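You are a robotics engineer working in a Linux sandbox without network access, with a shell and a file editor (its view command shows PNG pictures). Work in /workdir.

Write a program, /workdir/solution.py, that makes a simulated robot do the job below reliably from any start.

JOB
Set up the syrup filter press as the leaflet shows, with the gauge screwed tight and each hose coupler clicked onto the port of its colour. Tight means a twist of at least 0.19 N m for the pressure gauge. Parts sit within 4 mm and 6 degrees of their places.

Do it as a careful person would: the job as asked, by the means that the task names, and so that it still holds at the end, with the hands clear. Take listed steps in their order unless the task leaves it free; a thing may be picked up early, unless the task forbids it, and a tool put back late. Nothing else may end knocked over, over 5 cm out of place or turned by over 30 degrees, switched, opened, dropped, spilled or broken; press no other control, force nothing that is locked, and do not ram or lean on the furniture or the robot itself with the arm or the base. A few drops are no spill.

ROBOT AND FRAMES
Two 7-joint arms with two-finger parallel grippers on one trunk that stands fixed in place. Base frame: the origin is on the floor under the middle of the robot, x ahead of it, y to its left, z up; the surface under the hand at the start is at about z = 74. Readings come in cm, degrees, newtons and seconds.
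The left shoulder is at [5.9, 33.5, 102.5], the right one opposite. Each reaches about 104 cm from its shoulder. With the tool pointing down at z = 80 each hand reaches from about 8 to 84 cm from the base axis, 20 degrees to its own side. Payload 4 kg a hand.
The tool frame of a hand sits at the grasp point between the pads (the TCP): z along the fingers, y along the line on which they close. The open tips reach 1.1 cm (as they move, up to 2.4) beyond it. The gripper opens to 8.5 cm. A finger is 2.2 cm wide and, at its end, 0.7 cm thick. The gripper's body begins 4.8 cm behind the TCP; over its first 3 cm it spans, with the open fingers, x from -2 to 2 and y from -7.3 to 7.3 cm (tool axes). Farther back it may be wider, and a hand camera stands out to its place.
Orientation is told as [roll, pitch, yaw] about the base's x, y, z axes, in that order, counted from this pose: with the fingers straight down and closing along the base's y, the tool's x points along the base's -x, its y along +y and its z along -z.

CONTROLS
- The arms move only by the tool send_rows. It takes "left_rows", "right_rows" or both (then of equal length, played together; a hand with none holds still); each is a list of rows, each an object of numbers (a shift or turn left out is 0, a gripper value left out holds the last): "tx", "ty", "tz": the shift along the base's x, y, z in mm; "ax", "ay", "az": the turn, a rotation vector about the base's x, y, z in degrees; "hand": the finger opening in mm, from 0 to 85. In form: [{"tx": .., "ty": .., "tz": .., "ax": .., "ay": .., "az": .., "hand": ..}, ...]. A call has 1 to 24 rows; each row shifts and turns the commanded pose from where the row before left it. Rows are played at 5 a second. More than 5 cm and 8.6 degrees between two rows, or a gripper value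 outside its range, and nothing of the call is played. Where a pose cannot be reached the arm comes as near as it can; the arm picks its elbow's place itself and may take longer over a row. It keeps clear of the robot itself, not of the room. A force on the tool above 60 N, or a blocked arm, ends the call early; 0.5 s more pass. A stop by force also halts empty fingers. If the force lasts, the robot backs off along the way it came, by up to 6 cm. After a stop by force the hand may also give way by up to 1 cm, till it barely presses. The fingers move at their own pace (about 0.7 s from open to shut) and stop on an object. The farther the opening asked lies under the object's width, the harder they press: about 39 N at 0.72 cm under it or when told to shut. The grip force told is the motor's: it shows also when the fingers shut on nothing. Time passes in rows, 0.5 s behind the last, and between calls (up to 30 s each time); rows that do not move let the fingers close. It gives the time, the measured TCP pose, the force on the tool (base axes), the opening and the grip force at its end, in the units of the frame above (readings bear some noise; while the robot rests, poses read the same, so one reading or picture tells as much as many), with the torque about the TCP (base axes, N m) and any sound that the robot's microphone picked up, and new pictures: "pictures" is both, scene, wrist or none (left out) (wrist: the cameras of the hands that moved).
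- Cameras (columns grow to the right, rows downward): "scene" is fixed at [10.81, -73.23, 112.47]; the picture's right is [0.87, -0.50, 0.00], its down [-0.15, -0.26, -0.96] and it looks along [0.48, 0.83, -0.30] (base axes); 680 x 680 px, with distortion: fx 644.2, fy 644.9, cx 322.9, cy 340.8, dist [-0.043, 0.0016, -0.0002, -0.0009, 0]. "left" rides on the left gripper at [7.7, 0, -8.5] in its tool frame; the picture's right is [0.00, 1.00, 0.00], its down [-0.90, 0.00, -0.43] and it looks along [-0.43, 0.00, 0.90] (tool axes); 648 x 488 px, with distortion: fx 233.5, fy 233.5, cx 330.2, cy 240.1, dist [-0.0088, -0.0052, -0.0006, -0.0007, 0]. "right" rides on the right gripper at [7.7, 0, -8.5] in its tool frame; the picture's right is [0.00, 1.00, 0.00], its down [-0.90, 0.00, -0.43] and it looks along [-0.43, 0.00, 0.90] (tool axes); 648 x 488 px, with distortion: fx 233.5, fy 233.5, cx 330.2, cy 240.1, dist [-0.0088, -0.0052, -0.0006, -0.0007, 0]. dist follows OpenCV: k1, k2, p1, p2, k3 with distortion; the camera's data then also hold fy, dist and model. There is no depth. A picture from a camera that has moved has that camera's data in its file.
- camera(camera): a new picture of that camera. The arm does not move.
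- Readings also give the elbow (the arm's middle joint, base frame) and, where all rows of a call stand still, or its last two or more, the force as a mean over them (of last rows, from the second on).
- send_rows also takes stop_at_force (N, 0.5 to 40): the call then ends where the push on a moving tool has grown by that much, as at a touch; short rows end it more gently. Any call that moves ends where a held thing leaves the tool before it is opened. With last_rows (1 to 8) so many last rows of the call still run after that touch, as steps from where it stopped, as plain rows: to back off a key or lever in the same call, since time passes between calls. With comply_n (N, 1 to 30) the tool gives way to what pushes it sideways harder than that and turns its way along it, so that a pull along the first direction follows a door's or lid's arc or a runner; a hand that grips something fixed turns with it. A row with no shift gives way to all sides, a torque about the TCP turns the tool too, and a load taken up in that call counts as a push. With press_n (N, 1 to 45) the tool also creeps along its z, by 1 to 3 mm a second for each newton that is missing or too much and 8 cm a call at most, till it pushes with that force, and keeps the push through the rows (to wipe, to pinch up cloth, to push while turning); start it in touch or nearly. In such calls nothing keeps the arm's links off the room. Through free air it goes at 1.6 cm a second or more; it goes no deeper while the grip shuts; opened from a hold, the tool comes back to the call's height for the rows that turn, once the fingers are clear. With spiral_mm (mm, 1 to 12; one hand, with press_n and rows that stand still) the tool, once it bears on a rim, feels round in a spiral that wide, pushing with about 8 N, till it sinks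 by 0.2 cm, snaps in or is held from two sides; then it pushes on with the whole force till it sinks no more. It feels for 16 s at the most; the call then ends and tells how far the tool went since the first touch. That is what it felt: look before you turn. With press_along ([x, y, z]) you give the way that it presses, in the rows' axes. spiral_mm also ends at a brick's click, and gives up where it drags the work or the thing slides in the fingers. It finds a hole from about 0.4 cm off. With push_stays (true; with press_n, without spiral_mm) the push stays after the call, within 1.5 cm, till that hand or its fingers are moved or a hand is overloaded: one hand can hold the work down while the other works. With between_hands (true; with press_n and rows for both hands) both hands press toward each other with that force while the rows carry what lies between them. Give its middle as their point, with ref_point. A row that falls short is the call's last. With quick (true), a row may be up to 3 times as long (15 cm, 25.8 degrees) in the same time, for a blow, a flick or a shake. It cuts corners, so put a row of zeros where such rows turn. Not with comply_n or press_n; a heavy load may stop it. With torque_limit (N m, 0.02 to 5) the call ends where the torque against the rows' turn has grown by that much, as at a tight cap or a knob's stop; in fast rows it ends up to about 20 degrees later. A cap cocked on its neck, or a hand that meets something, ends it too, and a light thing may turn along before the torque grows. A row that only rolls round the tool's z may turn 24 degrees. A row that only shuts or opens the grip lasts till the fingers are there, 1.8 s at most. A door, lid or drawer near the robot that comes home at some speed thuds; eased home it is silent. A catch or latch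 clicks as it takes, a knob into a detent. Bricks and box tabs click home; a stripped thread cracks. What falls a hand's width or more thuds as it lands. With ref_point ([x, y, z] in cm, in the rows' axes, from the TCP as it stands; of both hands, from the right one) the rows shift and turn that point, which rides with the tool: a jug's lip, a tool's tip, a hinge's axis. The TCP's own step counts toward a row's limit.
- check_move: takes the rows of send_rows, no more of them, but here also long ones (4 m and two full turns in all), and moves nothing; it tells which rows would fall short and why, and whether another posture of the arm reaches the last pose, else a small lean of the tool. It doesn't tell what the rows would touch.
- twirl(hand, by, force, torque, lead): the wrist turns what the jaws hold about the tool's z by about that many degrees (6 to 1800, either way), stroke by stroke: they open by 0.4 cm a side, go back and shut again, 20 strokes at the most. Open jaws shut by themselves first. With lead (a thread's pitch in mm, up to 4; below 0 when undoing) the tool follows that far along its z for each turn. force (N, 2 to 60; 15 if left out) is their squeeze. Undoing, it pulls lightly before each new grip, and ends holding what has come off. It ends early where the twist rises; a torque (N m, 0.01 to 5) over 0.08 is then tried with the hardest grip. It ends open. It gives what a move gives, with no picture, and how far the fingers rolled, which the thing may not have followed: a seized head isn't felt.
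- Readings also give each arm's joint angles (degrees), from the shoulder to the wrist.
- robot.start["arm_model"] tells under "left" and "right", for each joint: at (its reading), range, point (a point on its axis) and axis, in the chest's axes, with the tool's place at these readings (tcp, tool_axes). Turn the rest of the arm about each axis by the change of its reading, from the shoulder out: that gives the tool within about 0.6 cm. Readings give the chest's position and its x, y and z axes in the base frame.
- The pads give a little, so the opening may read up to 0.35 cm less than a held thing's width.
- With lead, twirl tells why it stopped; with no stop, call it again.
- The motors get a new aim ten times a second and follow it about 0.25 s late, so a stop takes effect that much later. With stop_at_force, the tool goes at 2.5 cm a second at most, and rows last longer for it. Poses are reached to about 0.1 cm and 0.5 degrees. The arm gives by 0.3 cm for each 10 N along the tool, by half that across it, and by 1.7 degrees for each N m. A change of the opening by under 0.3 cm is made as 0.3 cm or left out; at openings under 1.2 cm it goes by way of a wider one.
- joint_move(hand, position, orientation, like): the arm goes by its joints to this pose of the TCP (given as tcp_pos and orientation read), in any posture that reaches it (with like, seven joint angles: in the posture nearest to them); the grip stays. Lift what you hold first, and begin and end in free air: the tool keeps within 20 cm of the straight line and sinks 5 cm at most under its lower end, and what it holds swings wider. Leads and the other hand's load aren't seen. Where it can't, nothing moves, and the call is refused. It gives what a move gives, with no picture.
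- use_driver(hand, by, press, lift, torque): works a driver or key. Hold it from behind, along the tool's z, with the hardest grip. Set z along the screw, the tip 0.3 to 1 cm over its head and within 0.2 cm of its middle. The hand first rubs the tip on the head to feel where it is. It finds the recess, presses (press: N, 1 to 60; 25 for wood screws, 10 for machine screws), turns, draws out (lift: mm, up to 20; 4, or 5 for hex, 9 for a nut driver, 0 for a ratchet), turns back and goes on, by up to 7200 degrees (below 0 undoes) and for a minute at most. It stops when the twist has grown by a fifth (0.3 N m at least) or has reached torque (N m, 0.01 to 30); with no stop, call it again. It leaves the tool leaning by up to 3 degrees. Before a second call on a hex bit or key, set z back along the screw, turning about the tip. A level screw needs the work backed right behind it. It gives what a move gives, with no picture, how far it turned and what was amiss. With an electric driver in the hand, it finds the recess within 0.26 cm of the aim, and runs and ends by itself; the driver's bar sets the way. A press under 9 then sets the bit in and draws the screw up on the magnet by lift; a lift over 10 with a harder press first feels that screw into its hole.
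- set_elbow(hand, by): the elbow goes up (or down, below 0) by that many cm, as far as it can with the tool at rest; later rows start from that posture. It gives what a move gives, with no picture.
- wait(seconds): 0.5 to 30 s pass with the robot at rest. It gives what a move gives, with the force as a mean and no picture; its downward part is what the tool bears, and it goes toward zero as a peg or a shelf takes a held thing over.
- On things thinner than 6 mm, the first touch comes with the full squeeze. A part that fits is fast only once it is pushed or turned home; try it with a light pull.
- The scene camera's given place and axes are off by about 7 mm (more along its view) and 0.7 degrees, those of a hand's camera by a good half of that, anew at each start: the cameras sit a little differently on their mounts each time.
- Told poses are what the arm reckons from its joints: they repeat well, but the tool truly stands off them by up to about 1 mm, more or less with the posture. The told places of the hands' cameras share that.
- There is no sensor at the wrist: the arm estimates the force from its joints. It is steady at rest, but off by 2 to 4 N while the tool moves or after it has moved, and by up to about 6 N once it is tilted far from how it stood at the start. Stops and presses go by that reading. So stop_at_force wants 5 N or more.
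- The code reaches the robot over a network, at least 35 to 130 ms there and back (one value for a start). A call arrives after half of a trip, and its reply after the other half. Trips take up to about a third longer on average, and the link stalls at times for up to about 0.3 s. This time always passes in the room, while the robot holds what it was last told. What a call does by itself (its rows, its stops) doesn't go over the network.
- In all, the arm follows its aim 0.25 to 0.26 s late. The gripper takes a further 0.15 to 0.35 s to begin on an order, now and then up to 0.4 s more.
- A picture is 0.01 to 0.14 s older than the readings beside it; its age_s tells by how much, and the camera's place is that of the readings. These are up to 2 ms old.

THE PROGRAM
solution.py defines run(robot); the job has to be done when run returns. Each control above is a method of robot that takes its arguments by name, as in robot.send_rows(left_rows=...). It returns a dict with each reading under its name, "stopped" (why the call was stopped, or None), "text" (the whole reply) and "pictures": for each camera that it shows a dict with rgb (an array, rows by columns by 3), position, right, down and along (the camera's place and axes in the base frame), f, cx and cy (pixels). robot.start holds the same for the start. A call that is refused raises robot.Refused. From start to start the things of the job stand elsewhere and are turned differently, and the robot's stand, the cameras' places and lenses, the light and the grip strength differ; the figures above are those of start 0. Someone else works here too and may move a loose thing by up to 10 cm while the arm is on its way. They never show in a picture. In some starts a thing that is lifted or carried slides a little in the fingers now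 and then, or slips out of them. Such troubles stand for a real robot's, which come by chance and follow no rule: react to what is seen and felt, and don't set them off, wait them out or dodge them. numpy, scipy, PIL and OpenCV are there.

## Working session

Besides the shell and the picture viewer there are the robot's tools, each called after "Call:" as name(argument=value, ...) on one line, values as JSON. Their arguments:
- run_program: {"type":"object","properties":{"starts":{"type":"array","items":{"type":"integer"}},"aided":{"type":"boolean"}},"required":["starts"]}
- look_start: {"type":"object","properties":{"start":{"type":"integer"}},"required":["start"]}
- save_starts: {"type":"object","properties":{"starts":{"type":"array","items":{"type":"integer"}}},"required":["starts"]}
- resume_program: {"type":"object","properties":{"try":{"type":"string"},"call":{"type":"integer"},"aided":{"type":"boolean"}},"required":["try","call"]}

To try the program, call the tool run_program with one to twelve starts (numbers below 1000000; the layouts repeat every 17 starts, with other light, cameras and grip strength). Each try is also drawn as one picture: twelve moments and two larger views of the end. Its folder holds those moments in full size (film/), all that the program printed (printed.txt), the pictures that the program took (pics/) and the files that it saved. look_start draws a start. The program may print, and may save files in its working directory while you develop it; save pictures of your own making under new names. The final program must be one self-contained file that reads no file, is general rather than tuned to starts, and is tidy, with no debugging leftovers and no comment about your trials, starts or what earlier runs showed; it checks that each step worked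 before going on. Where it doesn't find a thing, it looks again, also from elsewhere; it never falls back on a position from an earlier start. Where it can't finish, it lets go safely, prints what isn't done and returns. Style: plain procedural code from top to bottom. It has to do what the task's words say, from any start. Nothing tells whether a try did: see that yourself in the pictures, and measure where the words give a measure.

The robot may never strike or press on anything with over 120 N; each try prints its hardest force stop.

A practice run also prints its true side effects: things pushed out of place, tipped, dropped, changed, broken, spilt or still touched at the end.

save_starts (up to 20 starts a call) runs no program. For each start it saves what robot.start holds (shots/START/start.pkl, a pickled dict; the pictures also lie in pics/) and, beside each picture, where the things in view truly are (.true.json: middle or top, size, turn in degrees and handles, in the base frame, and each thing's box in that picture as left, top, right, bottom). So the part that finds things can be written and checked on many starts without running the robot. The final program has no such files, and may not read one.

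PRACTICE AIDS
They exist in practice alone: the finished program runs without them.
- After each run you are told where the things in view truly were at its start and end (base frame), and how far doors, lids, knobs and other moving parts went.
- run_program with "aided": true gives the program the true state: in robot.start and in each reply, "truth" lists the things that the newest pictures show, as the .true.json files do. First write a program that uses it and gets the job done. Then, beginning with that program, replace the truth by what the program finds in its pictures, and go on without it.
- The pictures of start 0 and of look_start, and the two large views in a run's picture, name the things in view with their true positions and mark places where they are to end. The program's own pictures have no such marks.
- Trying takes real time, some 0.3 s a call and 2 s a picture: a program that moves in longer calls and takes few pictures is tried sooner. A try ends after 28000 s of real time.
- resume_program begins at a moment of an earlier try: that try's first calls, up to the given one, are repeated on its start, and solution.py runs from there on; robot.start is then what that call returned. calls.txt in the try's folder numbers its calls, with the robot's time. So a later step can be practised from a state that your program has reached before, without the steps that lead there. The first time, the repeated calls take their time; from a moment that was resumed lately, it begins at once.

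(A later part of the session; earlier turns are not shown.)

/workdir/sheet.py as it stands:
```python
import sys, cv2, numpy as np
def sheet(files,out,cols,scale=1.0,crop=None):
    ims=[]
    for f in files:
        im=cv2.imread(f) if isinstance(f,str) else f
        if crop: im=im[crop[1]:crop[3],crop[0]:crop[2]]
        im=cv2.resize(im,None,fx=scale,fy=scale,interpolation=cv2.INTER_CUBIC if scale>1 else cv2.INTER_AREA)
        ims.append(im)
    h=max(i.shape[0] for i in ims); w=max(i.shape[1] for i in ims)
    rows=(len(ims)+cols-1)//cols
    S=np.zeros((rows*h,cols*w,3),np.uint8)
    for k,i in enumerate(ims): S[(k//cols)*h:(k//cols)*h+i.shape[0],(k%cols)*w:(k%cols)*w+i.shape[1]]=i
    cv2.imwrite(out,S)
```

View /workdir/tmp/a.png

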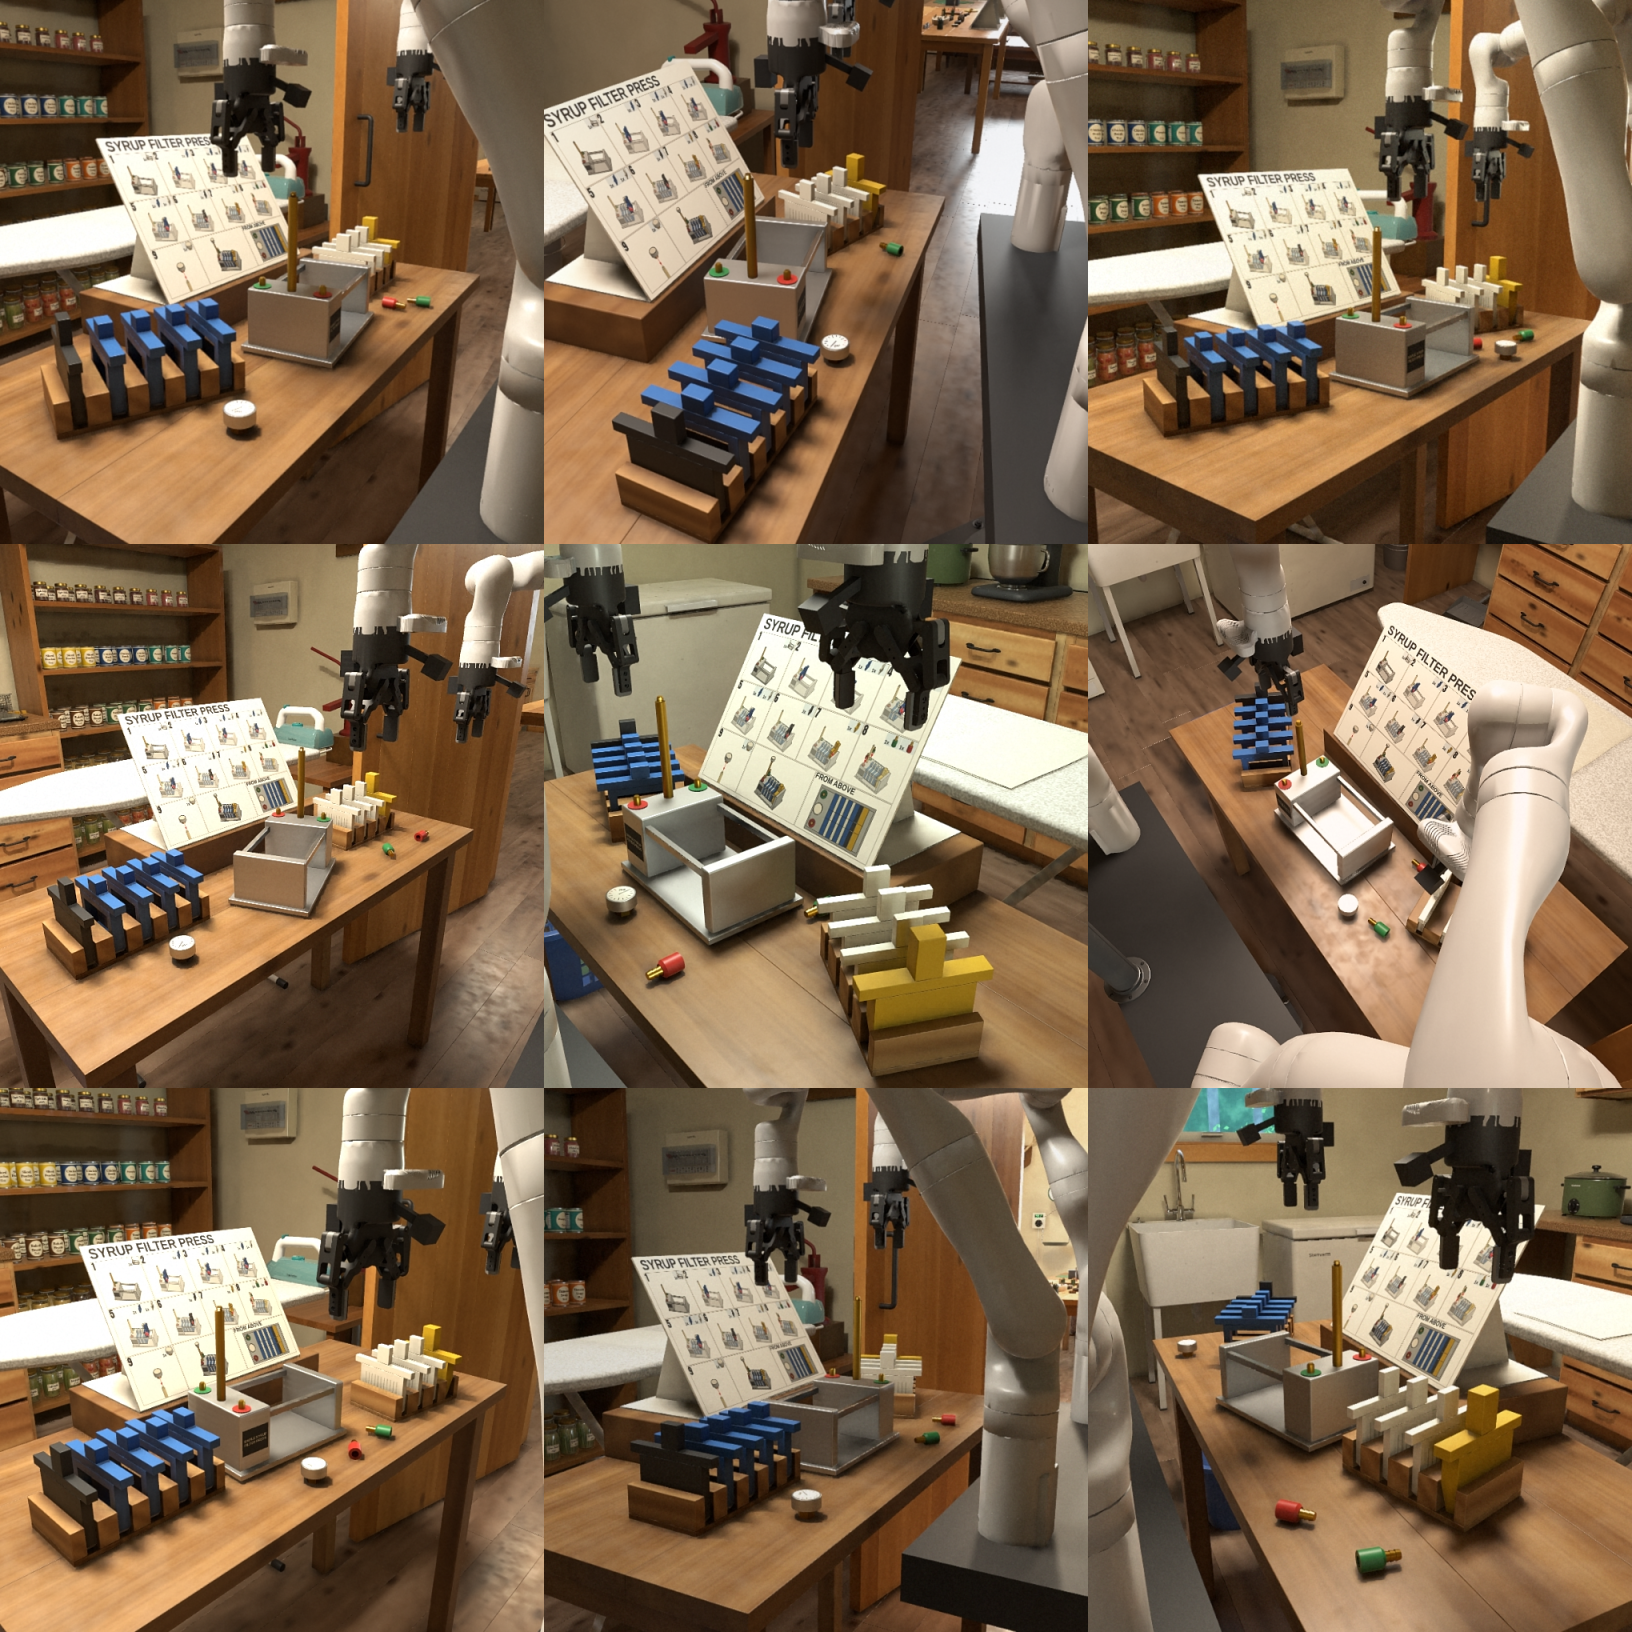

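View /workdir/tmp/b.png

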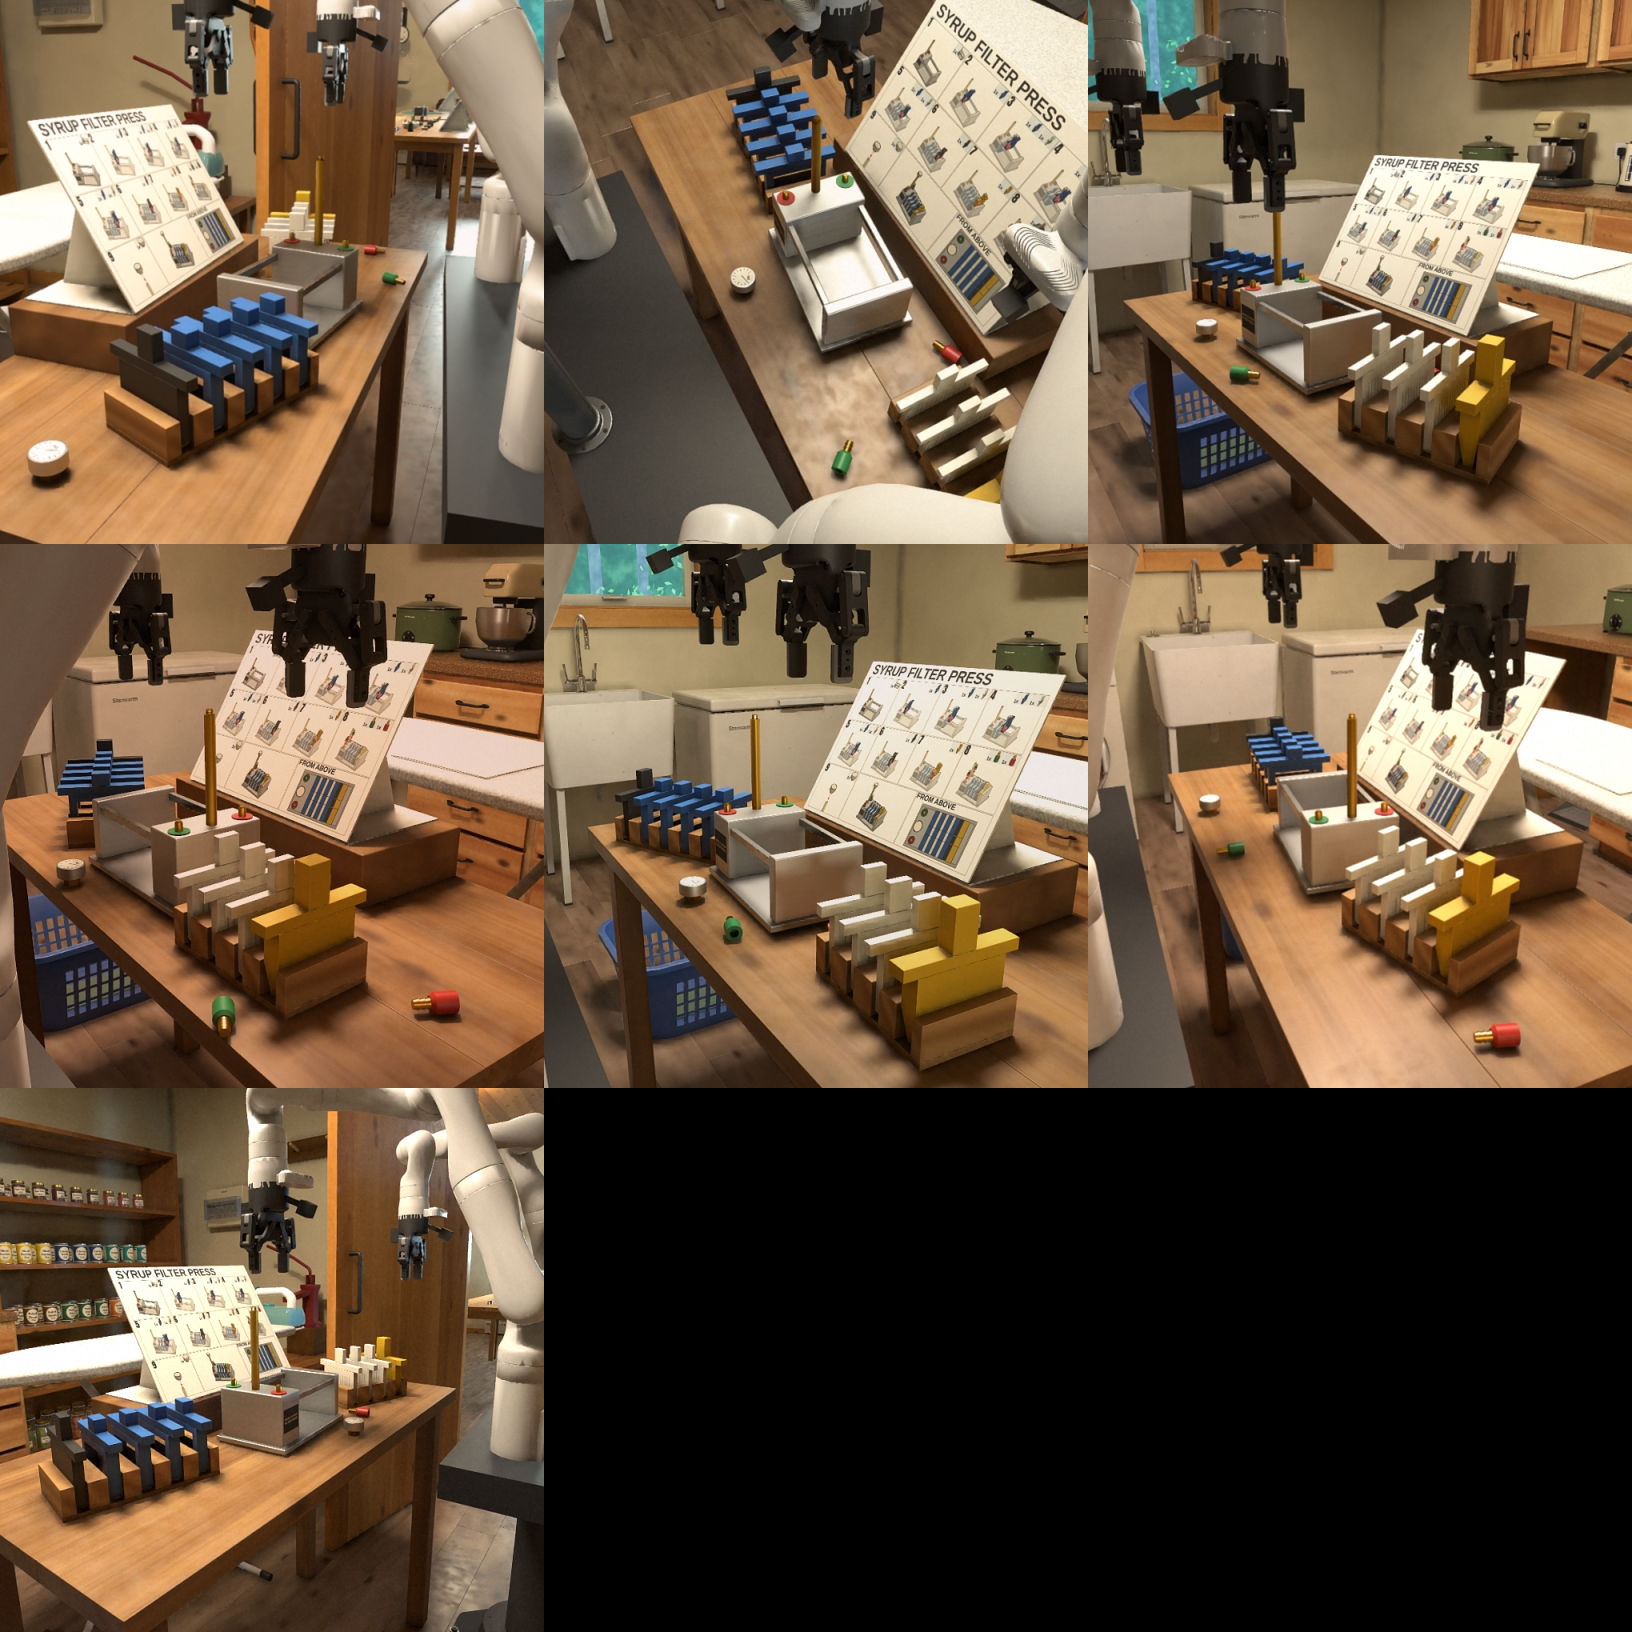

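```bash
cd /workdir; cat > solution.py <<'E'
import numpy as np, cv2, pickle
from scipy.spatial.transform import Rotation as Rot
R0=np.diag([-1.,1,-1])
def rot_of(o): return Rot.from_euler('xyz',o,degrees=True).as_matrix()@R0
def run(robot):
    st={'r':robot.start}
    def go(h,p,R,hand=None,pics=None):
        r=st['r']; p0=np.array(r[h+'_tcp_pos']); Ra=rot_of(r[h+'_orientation'])
        d=np.array(p)-p0; w=Rot.from_matrix(R@Ra.T).as_rotvec(degrees=True)
        n=int(max(1,np.ceil(np.linalg.norm(d)/3),np.ceil(np.linalg.norm(w)/7)))
        row=dict(tx=d[0]*10/n,ty=d[1]*10/n,tz=d[2]*10/n,ax=w[0]/n,ay=w[1]/n,az=w[2]/n)
        if hand is not None: row['hand']=hand
        rows=[row]*n+[{}]
        while rows:
            k=dict(pictures=pics) if pics and len(rows)<=24 else {}
            st['r']=robot.send_rows(**{h+'_rows':rows[:24]},**k); rows=rows[24:]
        print(st['r']['text'])
    def cam_to(h,c,o):
        R=rot_of(o); go(h,np.array(c)-R@np.array([7.7,0,-8.5]),R,pics='wrist')
    go('left',[42,30,115],rot_of([0,0,0]))
    n=np.array([-0.87,-0.045,0.5]); u=np.array([0.5,0.026,0.87]); s=np.array([-0.052,1,0])
    c=np.array([72.5,5.8,95.3])
    go('right',[42,-15,115],rot_of([0,-35,3]))
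    for a,b in [(-11,12),(0,12),(11,12),(11,2),(-11,2),(-11,-4)]:
        cam_to('right',c+s*a+u*b+n*19,[0,-35,3]) if not (a>0 and b<10) else None
    go('right',[50,-10,110],rot_of([0,0,0]),pics='wrist')
E
```

```text
(no output)
```

Call:
run_program(starts=[0], aided=true)

```text
start 0: the program ran to its end; ended at 17 s after 8 calls; force stops 0; side effects: none; picture: runs/002_start0/film.png
truly, at the start (base frame, cm): filter press stand middle [54.9, 4.0, 87.5], turned -85.0 degrees; filter frame middle [48.2, 39.8, 80.6], turned -62.0 degrees; waffle plate middle [56.5, -16.6, 81.3], turned -82.0 degrees; filter frame middle [50.6, 35.4, 80.6], turned -62.0 degrees; waffle plate middle [57.2, -21.6, 81.3], turned -82.0 degrees; filter frame middle [52.9, 30.9, 80.6], turned -62.0 degrees; waffle plate middle [57.9, -26.5, 81.3], turned -82.0 degrees; filter frame middle [55.3, 26.5, 80.6], turned -62.0 degrees; end plate middle [45.8, 44.2, 81.3], turned -62.0 degrees; closing wedge middle [58.7, -31.5, 82.0], turned -82.0 degrees; pressure gauge middle [40.0, 14.1, 75.5], turned -29.0 degrees; hose coupler middle [39.5, 0.8, 75.1], turned 104.0 degrees; hose coupler middle [45.7, -26.5, 75.1], turned -92.0 degrees; press leaflet middle [74.6, 5.9, 95.3], turned -87.0 degrees; slotted holder middle [57.6, -24.0, 76.5], turned -82.0 degrees; slotted holder middle [50.6, 35.4, 76.5], turned -62.0 degrees
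truly, at the end (base frame, cm): filter press stand middle [54.9, 4.0, 87.5], turned -85.0 degrees; filter frame middle [48.2, 39.8, 80.6], turned -62.0 degrees; waffle plate middle [56.5, -16.6, 81.3], turned -82.0 degrees; filter frame middle [50.6, 35.4, 80.6], turned -62.0 degrees; waffle plate middle [57.2, -21.6, 81.3], turned -82.0 degrees; filter frame middle [52.9, 30.9, 80.6], turned -62.0 degrees; waffle plate middle [57.9, -26.5, 81.3], turned -82.0 degrees; filter frame middle [55.3, 26.5, 80.6], turned -62.0 degrees; end plate middle [45.8, 44.2, 81.3], turned -62.0 degrees; closing wedge middle [58.7, -31.5, 82.0], turned -82.0 degrees; pressure gauge middle [40.0, 14.1, 75.5], turned -29.0 degrees; hose coupler middle [39.5, 0.8, 75.1], turned 104.0 degrees; hose coupler middle [45.7, -26.5, 75.1], turned -92.0 degrees; press leaflet middle [74.6, 5.9, 95.3], turned -87.0 degrees; slotted holder middle [57.6, -24.0, 76.5], turned -82.0 degrees; slotted holder middle [50.6, 35.4, 76.5], turned -62.0 degrees
w 2: joint 4 at its end (1 is at the shoulder); short by 1.7 cm and 0.0 degrees)
right joints allow a turn about the tool's z of: [320.0, -30.0]
chest position: [0.01, 0.01, 102.5]
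chest axes: [[1.0, 0.0, 0.0], [0.0, 1.0, 0.0], [0.0, 0.0, 1.0]]
clock: 13.1
left_tcp_pos: [41.98, 29.96, 114.98]
left_orientation: [0.1, 0.2, -0.2]
left_ft_force: [-1.6, -0.2, -0.6]
left_wrist_torque: [0.21, -0.23, -0.12]
left_grip_width: 8.5
left_grip_force: 0.0
left_joint angles: [-28.4, 9.5, -40.4, 79.4, 6.2, 93.6, 168.9]
left_elbow: [11.4, 36.7, 143.98]
right_tcp_pos: [68.68, -5.49, 104.0]
right_orientation: [0.2, -34.8, 2.8]
right_ft_force: [2.6, 0.7, -2.0]
right_wrist_torque: [-0.13, 0.02, 0.12]
right_grip_width: 8.5
right_grip_force: 0.0
right_joint angles: [9.5, 37.1, -38.8, 73.7, 52.4, 54.4, 122.6]
right_elbow: [30.81, -29.49, 136.3]
right joints allow a turn about the tool's z of: [360.0, -60.0]
chest position: [0.01, 0.01, 102.5]
chest axes: [[1.0, 0.0, 0.0], [0.0, 1.0, 0.0], [0.0, 0.0, 1.0]]
clock: 14.6
left_tcp_pos: [41.97, 29.98, 114.98]
left_orientation: [0.1, 0.2, -0.2]
left_ft_force: [-1.4, -0.2, -0.8]
left_wrist_torque: [0.15, -0.24, -0.12]
left_grip_width: 8.5
left_grip_force: 0.0
left_joint angles: [-28.4, 9.5, -40.4, 79.4, 6.2, 93.6, 168.9]
left_elbow: [11.4, 36.7, 143.98]
right_tcp_pos: [65.73, -5.53, 98.86]
right_orientation: [-0.2, -35.2, 2.9]
right_ft_force: [0.7, 0.4, -1.5]
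right_wrist_torque: [-0.15, 0.0, 0.01]
right_grip_width: 8.5
right_grip_force: 0.1
right_joint angles: [11.3, 35.8, -35.1, 85.2, 57.6, 46.4, 111.9]
right_elbow: [30.0, -28.89, 136.79]
right joints allow a turn about the tool's z of: [360.0, -70.0]
chest position: [0.01, 0.01, 102.5]
chest axes: [[1.0, 0.0, 0.0], [0.0, 1.0, 0.0], [0.0, 0.0, 1.0]]
clock: 16.9
left_tcp_pos: [41.97, 29.97, 114.99]
left_orientation: [0.1, 0.2, -0.2]
left_ft_force: [-1.6, -0.2, -0.1]
left_wrist_torque: [0.2, -0.21, -0.05]
left_grip_width: 8.5
left_grip_force: 0.0
left_joint angles: [-28.4, 9.5, -40.4, 79.4, 6.2, 93.6, 168.9]
left_elbow: [11.4, 36.7, 143.98]
right_tcp_pos: [49.96, -10.08, 109.96]
right_orientation: [0.3, 0.0, 0.3]
right_ft_force: [-0.2, 1.3, -1.2]
right_wrist_torque: [-0.34, -0.14, 0.0]
right_grip_width: 8.5
right_grip_force: 0.0
right_joint angles: [2.6, 32.5, -49.0, 62.5, 23.7, 94.2, 135.5]
right_elbow: [28.22, -32.79, 138.21]
right joints allow a turn about the tool's z of: [340.0, -60.0]
chest position: [0.01, 0.01, 102.5]
chest axes: [[1.0, 0.0, 0.0], [0.0, 1.0, 0.0], [0.0, 0.0, 1.0]]
```

```bash
cd /workdir; ls -R runs/002_start0 | head -80; cat runs/002_start0/calls.txt; grep -E "right_tcp|right_ori|short|stopped|joint angles" runs/002_start0/printed.txt | grep -v left_; head -60 runs/002_start0/printed.txt | tail -22
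```

```text
runs/002_start0:
calls.txt
film
film.png
pics
printed.txt
solution.py

runs/002_start0/film:
00_0s.png
01_0s.png
02_7s.png
03_7s.png
04_7s.png
05_7s.png
06_13s.png
07_13s.png
08_13s.png
09_13s.png
10_17s.png
11_17s.png

runs/002_start0/pics:
000_left.json
000_left.png
000_right.json
000_right.png
000_scene.json
000_scene.png
003_right.json
003_right.png
005_right.json
005_right.png
006_right.json
006_right.png
007_right.json
007_right.png
009_right.json
009_right.png
010_right.json
010_right.png
1 1.8 s send_rows
2 3.9 s send_rows
3 7.2 s send_rows
4 9.0 s send_rows
5 10.4 s send_rows
6 13.1 s send_rows
7 14.6 s send_rows
8 16.9 s send_rows
right_tcp_pos: [40.8, -21.17, 111.23]
right_orientation: [0.0, -0.1, 0.0]
right_joint angles: [-15.4, 10.6, -41.7, 85.4, 7.0, 86.6, 153.8]
right_tcp_pos: [41.93, -14.91, 115.07]
right_orientation: [-0.1, -34.9, 2.9]
right_joint angles: [-14.5, -11.6, -44.8, 104.0, 10.1, 53.7, 147.1]
right_tcp_pos: [73.81, -5.28, 112.57]
right_orientation: [0.1, -35.2, 2.8]
right_joint angles: [11.5, 42.6, -44.2, 48.7, 51.7, 70.3, 136.8]
right_tcp_pos: [73.12, 5.84, 112.7]
right_orientation: [0.2, -35.1, 3.3]
right_joint angles: [29.6, 52.2, -39.2, 25.5, 54.7, 80.4, 138.7]
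right_tcp_pos: [72.84, 9.69, 112.65]
right_orientation: [0.1, -35.1, 3.3]
right_joint angles: [39.5, 60.6, -36.0, 3.1, 55.7, 88.1, 146.5]
right hand out of reach, approached as far as the arm can: row 2 (row 2: joint 4 at its end (1 is at the shoulder); short by 1.7 cm and 0.0 degrees)
right_tcp_pos: [68.68, -5.49, 104.0]
right_orientation: [0.2, -34.8, 2.8]
right_joint angles: [9.5, 37.1, -38.8, 73.7, 52.4, 54.4, 122.6]
right_tcp_pos: [65.73, -5.53, 98.86]
right_orientation: [-0.2, -35.2, 2.9]
right_joint angles: [11.3, 35.8, -35.1, 85.2, 57.6, 46.4, 111.9]
right_tcp_pos: [49.96, -10.08, 109.96]
right_orientation: [0.3, 0.0, 0.3]
right_joint angles: [2.6, 32.5, -49.0, 62.5, 23.7, 94.2, 135.5]
chest position: [0.01, 0.01, 102.5]
chest axes: [[1.0, 0.0, 0.0], [0.0, 1.0, 0.0], [0.0, 0.0, 1.0]]
clock: 7.2
left_tcp_pos: [41.98, 29.98, 114.99]
left_orientation: [0.1, 0.2, -0.2]
left_ft_force: [-1.4, -0.6, 0.9]
left_wrist_torque: [0.11, -0.21, -0.09]
left_grip_width: 8.5
left_grip_force: 0.0
left_joint angles: [-28.4, 9.5, -40.4, 79.4, 6.2, 93.6, 168.9]
left_elbow: [11.4, 36.7, 143.98]
right_tcp_pos: [73.81, -5.28, 112.57]
right_orientation: [0.1, -35.2, 2.8]
right_ft_force: [0.1, 0.5, -0.6]
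right_wrist_torque: [-0.07, -0.06, -0.26]
right_grip_width: 8.5
right_grip_force: 0.0
right_joint angles: [11.5, 42.6, -44.2, 48.7, 51.7, 70.3, 136.8]
right_elbow: [33.7, -28.1, 133.69]
right joints allow a turn about the tool's z of: [330.0, -40.0]
chest position: [0.01, 0.01, 102.5]
chest axes: [[1.0, 0.0, 0.0], [0.0, 1.0, 0.0], [0.0, 0.0, 1.0]]
```

View /workdir/runs/002_start0/film.png

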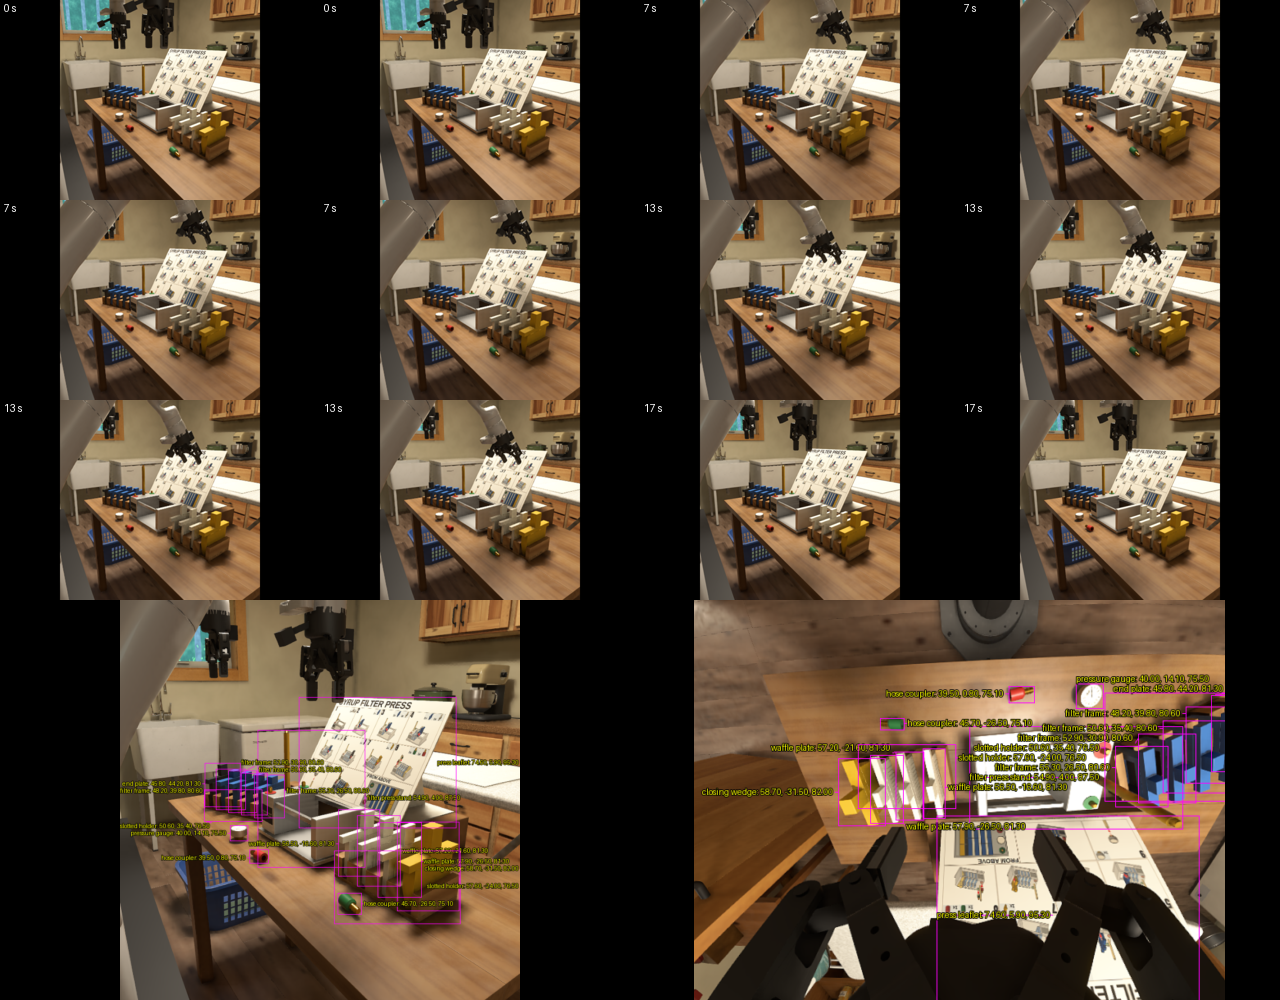

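```bash
cd /workdir; python -c "
from sheet import *
ims=[cv2.imread(f'runs/002_start0/pics/{n:03d}_right.png')[:330][::-1,::-1] for n in (5,6,7,9)]
ims=[i[:,100:560] for i in ims]
sheet(ims,'tmp/a.png',2,2)
"
```

```text
(no output)
```

View /workdir/tmp/a.png

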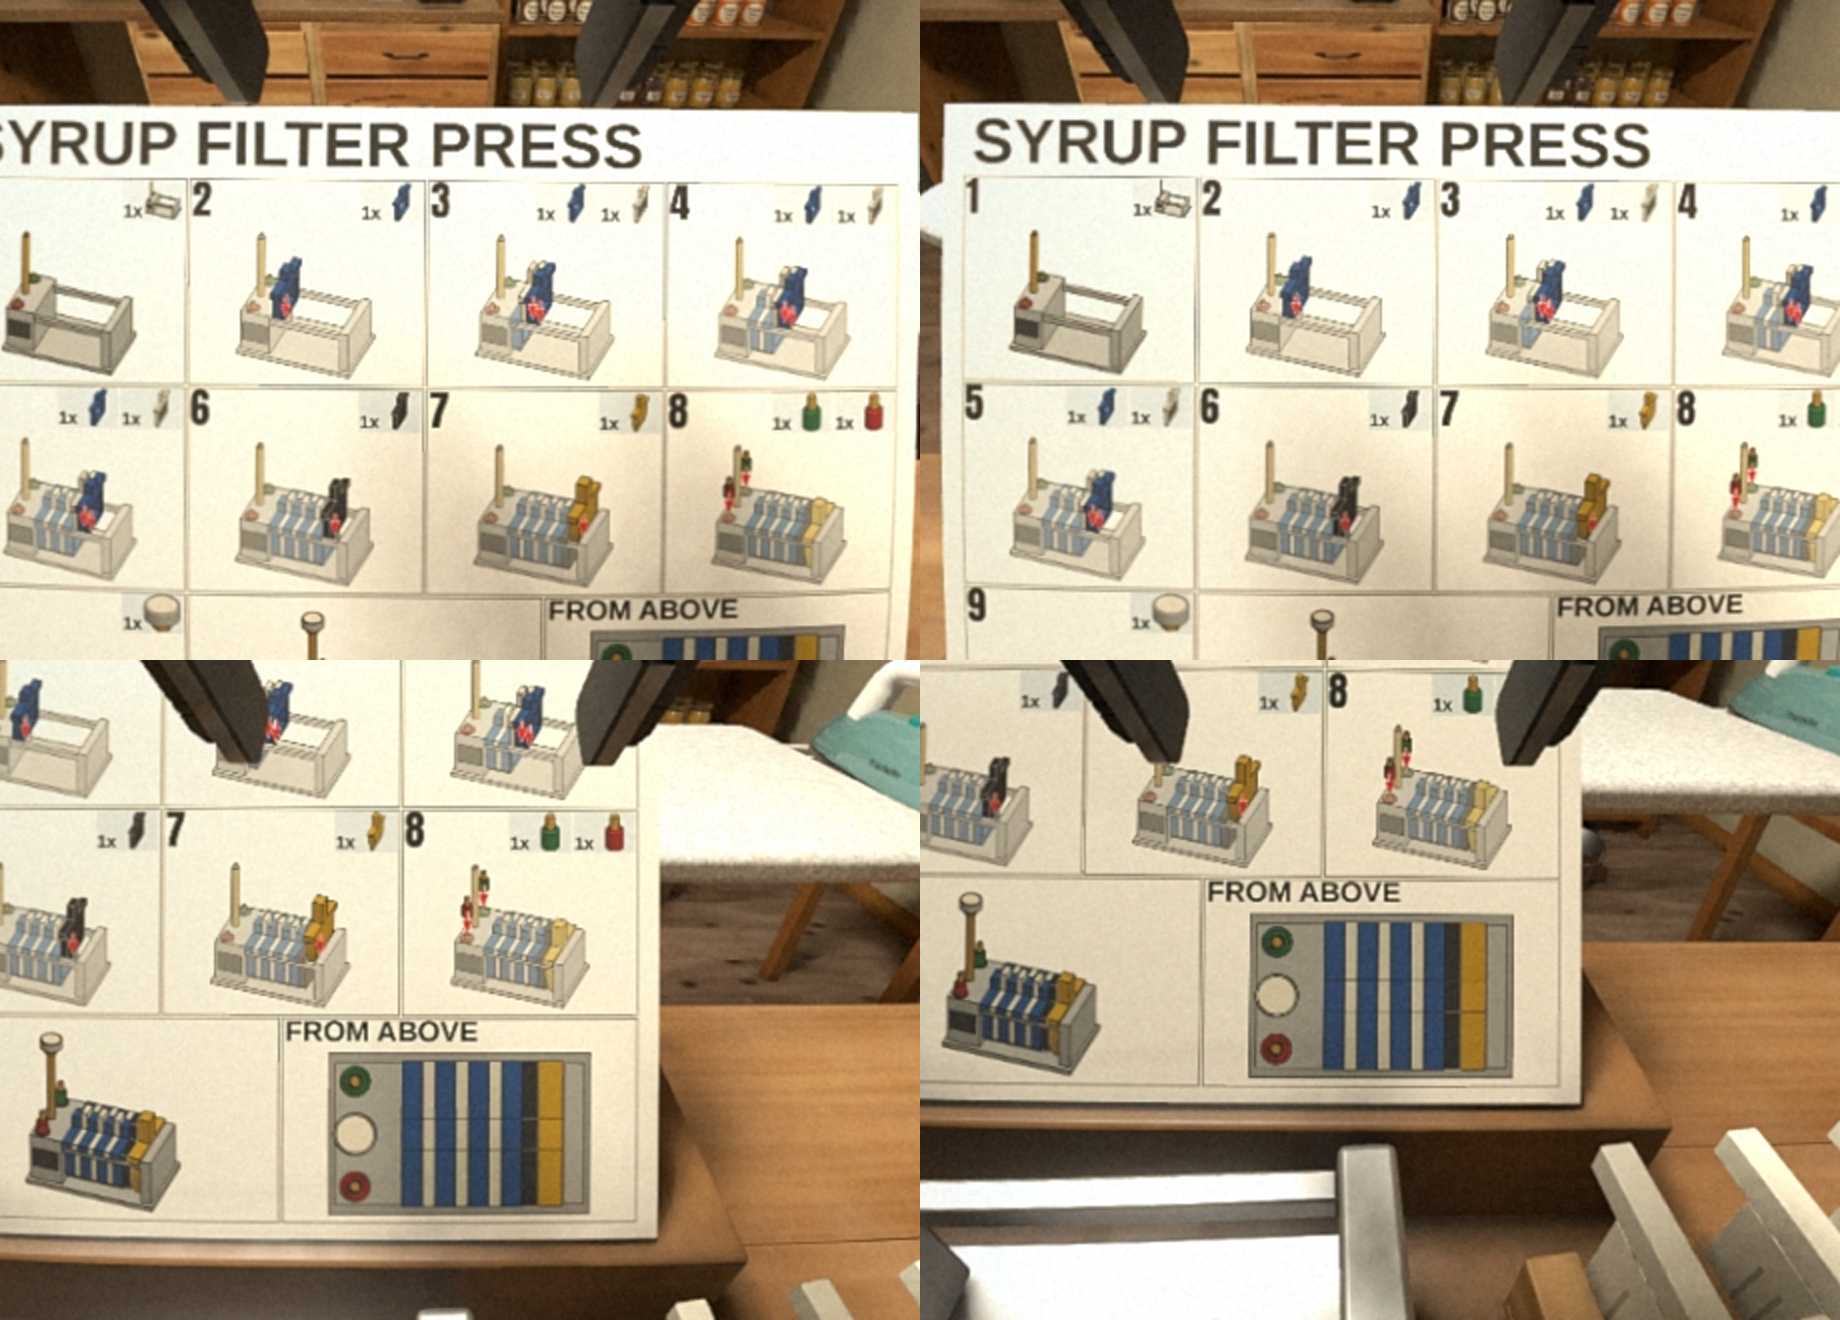

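```bash
cd /workdir; python -c "
import pickle,numpy as np
for s in range(17):
    d=pickle.load(open(f'shots/{s}/start.pkl','rb'))
    p=d['pictures']
    print(s,d['chest position'],d['left_tcp_pos'],d['right_tcp_pos'],d['left_joint angles'],d['right_joint angles'],d['arm_model']['left']['point'][1],p['left']['f'],p['left']['rgb'].shape,p['scene']['position'],p['scene']['f'])
"; python -c "
from sheet import *
sheet([f'shots/{i}/pics/000_{c}.png' for i in (4,12,16,9) for c in ('right','left')],'tmp/a.png',2,1,(0,0,648,380))
"
```

```text
0 [0.01, 0.01, 102.5] [42.69, 16.9, 110.11] [40.8, -21.17, 111.23] [-9.0, 16.7, -44.6, 81.7, 11.6, 86.3, 144.5] [-15.4, 10.6, -41.7, 85.3, 7.1, 86.6, 153.8] [5.92, 33.53, 0.0] 233.5 (488, 648, 3) [ 10.81 -73.23 112.47] 644.2
1 [-0.0, -0.0, 102.48] [50.9, 18.98, 104.83] [45.59, -29.62, 110.04] [-6.7, 27.3, -39.3, 76.7, 17.1, 81.9, 148.2] [129.8, -29.9, 93.3, 85.1, 29.9, 92.4, 145.5] [5.94, 33.53, 0.0] 233.5 (488, 648, 3) [  1.12  83.76 112.45] 679.7
2 [-0.0, -0.01, 102.47] [45.28, 7.8, 103.48] [46.0, -29.08, 109.85] [19.1, 24.0, -20.7, 79.8, 8.5, 77.7, 140.1] [-42.5, 33.4, -85.2, 81.4, 33.4, 94.5, 141.1] [6.18, 33.51, 0.0] 233.5 (488, 648, 3) [ 26.15  87.54 129.29] 776.8
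3 [0.0, 0.0, 102.47] [44.6, 11.25, 106.52] [49.82, -38.14, 102.9] [15.1, 19.8, -20.6, 80.2, 6.9, 81.3, 144.4] [36.9, 30.3, 70.4, 88.0, -28.6, 81.9, -144.8] [6.14, 33.52, 0.0] 233.5 (488, 648, 3) [ -8.6  114.59 115.  ] 903.7
4 [-0.0, 0.01, 102.47] [43.46, 14.96, 108.93] [45.47, -29.86, 103.24] [2.6, 17.0, -31.9, 81.1, 8.9, 84.5, 145.8] [-44.9, 33.7, -80.7, 92.6, 33.6, 82.7, 141.2] [6.02, 33.54, 0.0] 233.5 (488, 648, 3) [  9.57  75.74 121.11] 605.2
5 [-0.0, -0.01, 102.47] [37.37, 4.2, 104.54] [45.9, -36.88, 108.5] [38.4, 16.8, -5.4, 86.7, 1.6, 76.5, 136.1] [45.8, 22.5, 75.8, 87.0, -21.7, 87.3, -150.1] [6.33, 33.42, 0.0] 233.5 (488, 648, 3) [ -3.43 -79.89 128.39] 849.9
6 [-0.02, -0.0, 102.47] [43.23, 15.73, 108.11] [43.99, -31.92, 105.84] [-0.5, 16.7, -34.5, 83.4, 9.4, 82.8, 146.0] [-51.1, 34.6, -88.6, 91.4, 34.6, 88.1, 141.4] [6.0, 33.54, 0.0] 233.5 (488, 648, 3) [ 11.63 -48.65 167.37] 605.9
7 [0.01, 0.01, 102.49] [43.85, 13.8, 105.39] [46.3, -28.4, 105.38] [3.9, 19.1, -32.1, 85.0, 10.2, 78.8, 143.5] [-31.5, 21.4, -54.0, 87.9, 17.4, 79.6, 156.2] [6.04, 33.54, 0.0] 233.5 (488, 648, 3) [  0.94  69.04 121.6 ] 714.4
8 [-0.01, -0.01, 102.47] [50.06, 21.15, 105.23] [44.26, -12.49, 110.48] [-16.5, 28.5, -51.8, 78.8, 22.3, 83.1, 145.5] [9.4, 18.8, -27.5, 75.2, 8.6, 88.0, 144.1] [5.85, 33.52, 0.0] 233.5 (488, 648, 3) [-14.34 123.64 113.33] 903.7
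9 [-0.0, 0.01, 102.47] [43.72, 14.24, 108.32] [48.22, -25.07, 103.47] [5.4, 17.5, -29.2, 81.2, 8.5, 83.6, 145.6] [-22.6, 24.6, -49.7, 86.5, 19.1, 77.5, 151.4] [6.05, 33.54, 0.0] 233.5 (488, 648, 3) [  8.91 -74.67 113.38] 724.4
10 [0.0, 0.0, 102.47] [53.95, 6.4, 112.38] [39.75, -23.15, 109.78] [22.8, 35.8, -15.9, 43.1, 9.4, 102.0, 146.2] [129.9, -27.5, 82.9, 93.0, 27.3, 90.6, 132.4] [6.21, 33.5, 0.0] 233.5 (488, 648, 3) [ 20.29 100.22 115.82] 791.5
11 [0.01, -0.01, 102.47] [43.83, 13.86, 106.64] [47.15, -27.03, 103.73] [-0.3, 19.9, -38.7, 83.1, 12.4, 81.3, 141.5] [-36.3, 31.8, -72.5, 88.4, 30.5, 82.3, 142.1] [6.0, 33.54, 0.0] 233.5 (488, 648, 3) [  7.74 -45.19 164.93] 799.7
12 [-0.01, -0.01, 102.48] [43.28, 15.69, 107.35] [50.14, -20.99, 105.47] [-2.0, 17.2, -36.6, 84.5, 10.2, 81.5, 145.1] [-18.2, 30.0, -56.0, 78.3, 24.5, 84.2, 143.4] [5.98, 33.54, 0.0] 233.5 (488, 648, 3) [ 25.59 -77.81 111.9 ] 665.9
13 [-0.01, -0.01, 102.47] [50.83, 19.29, 103.1] [49.2, -23.07, 105.27] [-9.1, 28.4, -42.3, 79.5, 19.0, 79.2, 146.7] [-24.5, 30.3, -62.2, 81.2, 26.6, 84.2, 143.1] [5.92, 33.53, 0.0] 233.5 (488, 648, 3) [ -3.48 -76.93 115.69] 870.4
14 [0.0, -0.0, 102.48] [43.99, 13.5, 113.06] [43.08, -16.13, 109.93] [7.8, 17.8, -28.3, 71.9, 8.4, 92.3, 145.2] [-9.0, 18.4, -47.1, 80.7, 13.4, 86.6, 142.6] [6.07, 33.53, 0.0] 233.5 (488, 648, 3) [  8.67 -74.73 114.83] 784.2
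15 [-0.0, -0.01, 102.5] [44.5, 11.72, 111.92] [47.92, -40.52, 107.13] [10.3, 19.6, -28.0, 71.6, 9.0, 90.9, 143.2] [33.7, 24.0, 66.8, 84.7, -22.1, 85.6, -147.0] [6.1, 33.53, 0.0] 233.5 (488, 648, 3) [ 12.73 -94.79 121.62] 769.1
16 [0.0, 0.0, 102.49] [47.85, 51.65, 108.06] [37.51, 3.07, 105.31] [9.4, 25.3, 54.2, 76.6, -20.3, 88.0, -137.2] [51.9, 23.4, 5.2, 75.4, -2.2, 81.2, 133.1] [6.09, 33.53, 0.0] 233.5 (488, 648, 3) [ -5.3  126.58 108.48] 605.5
```

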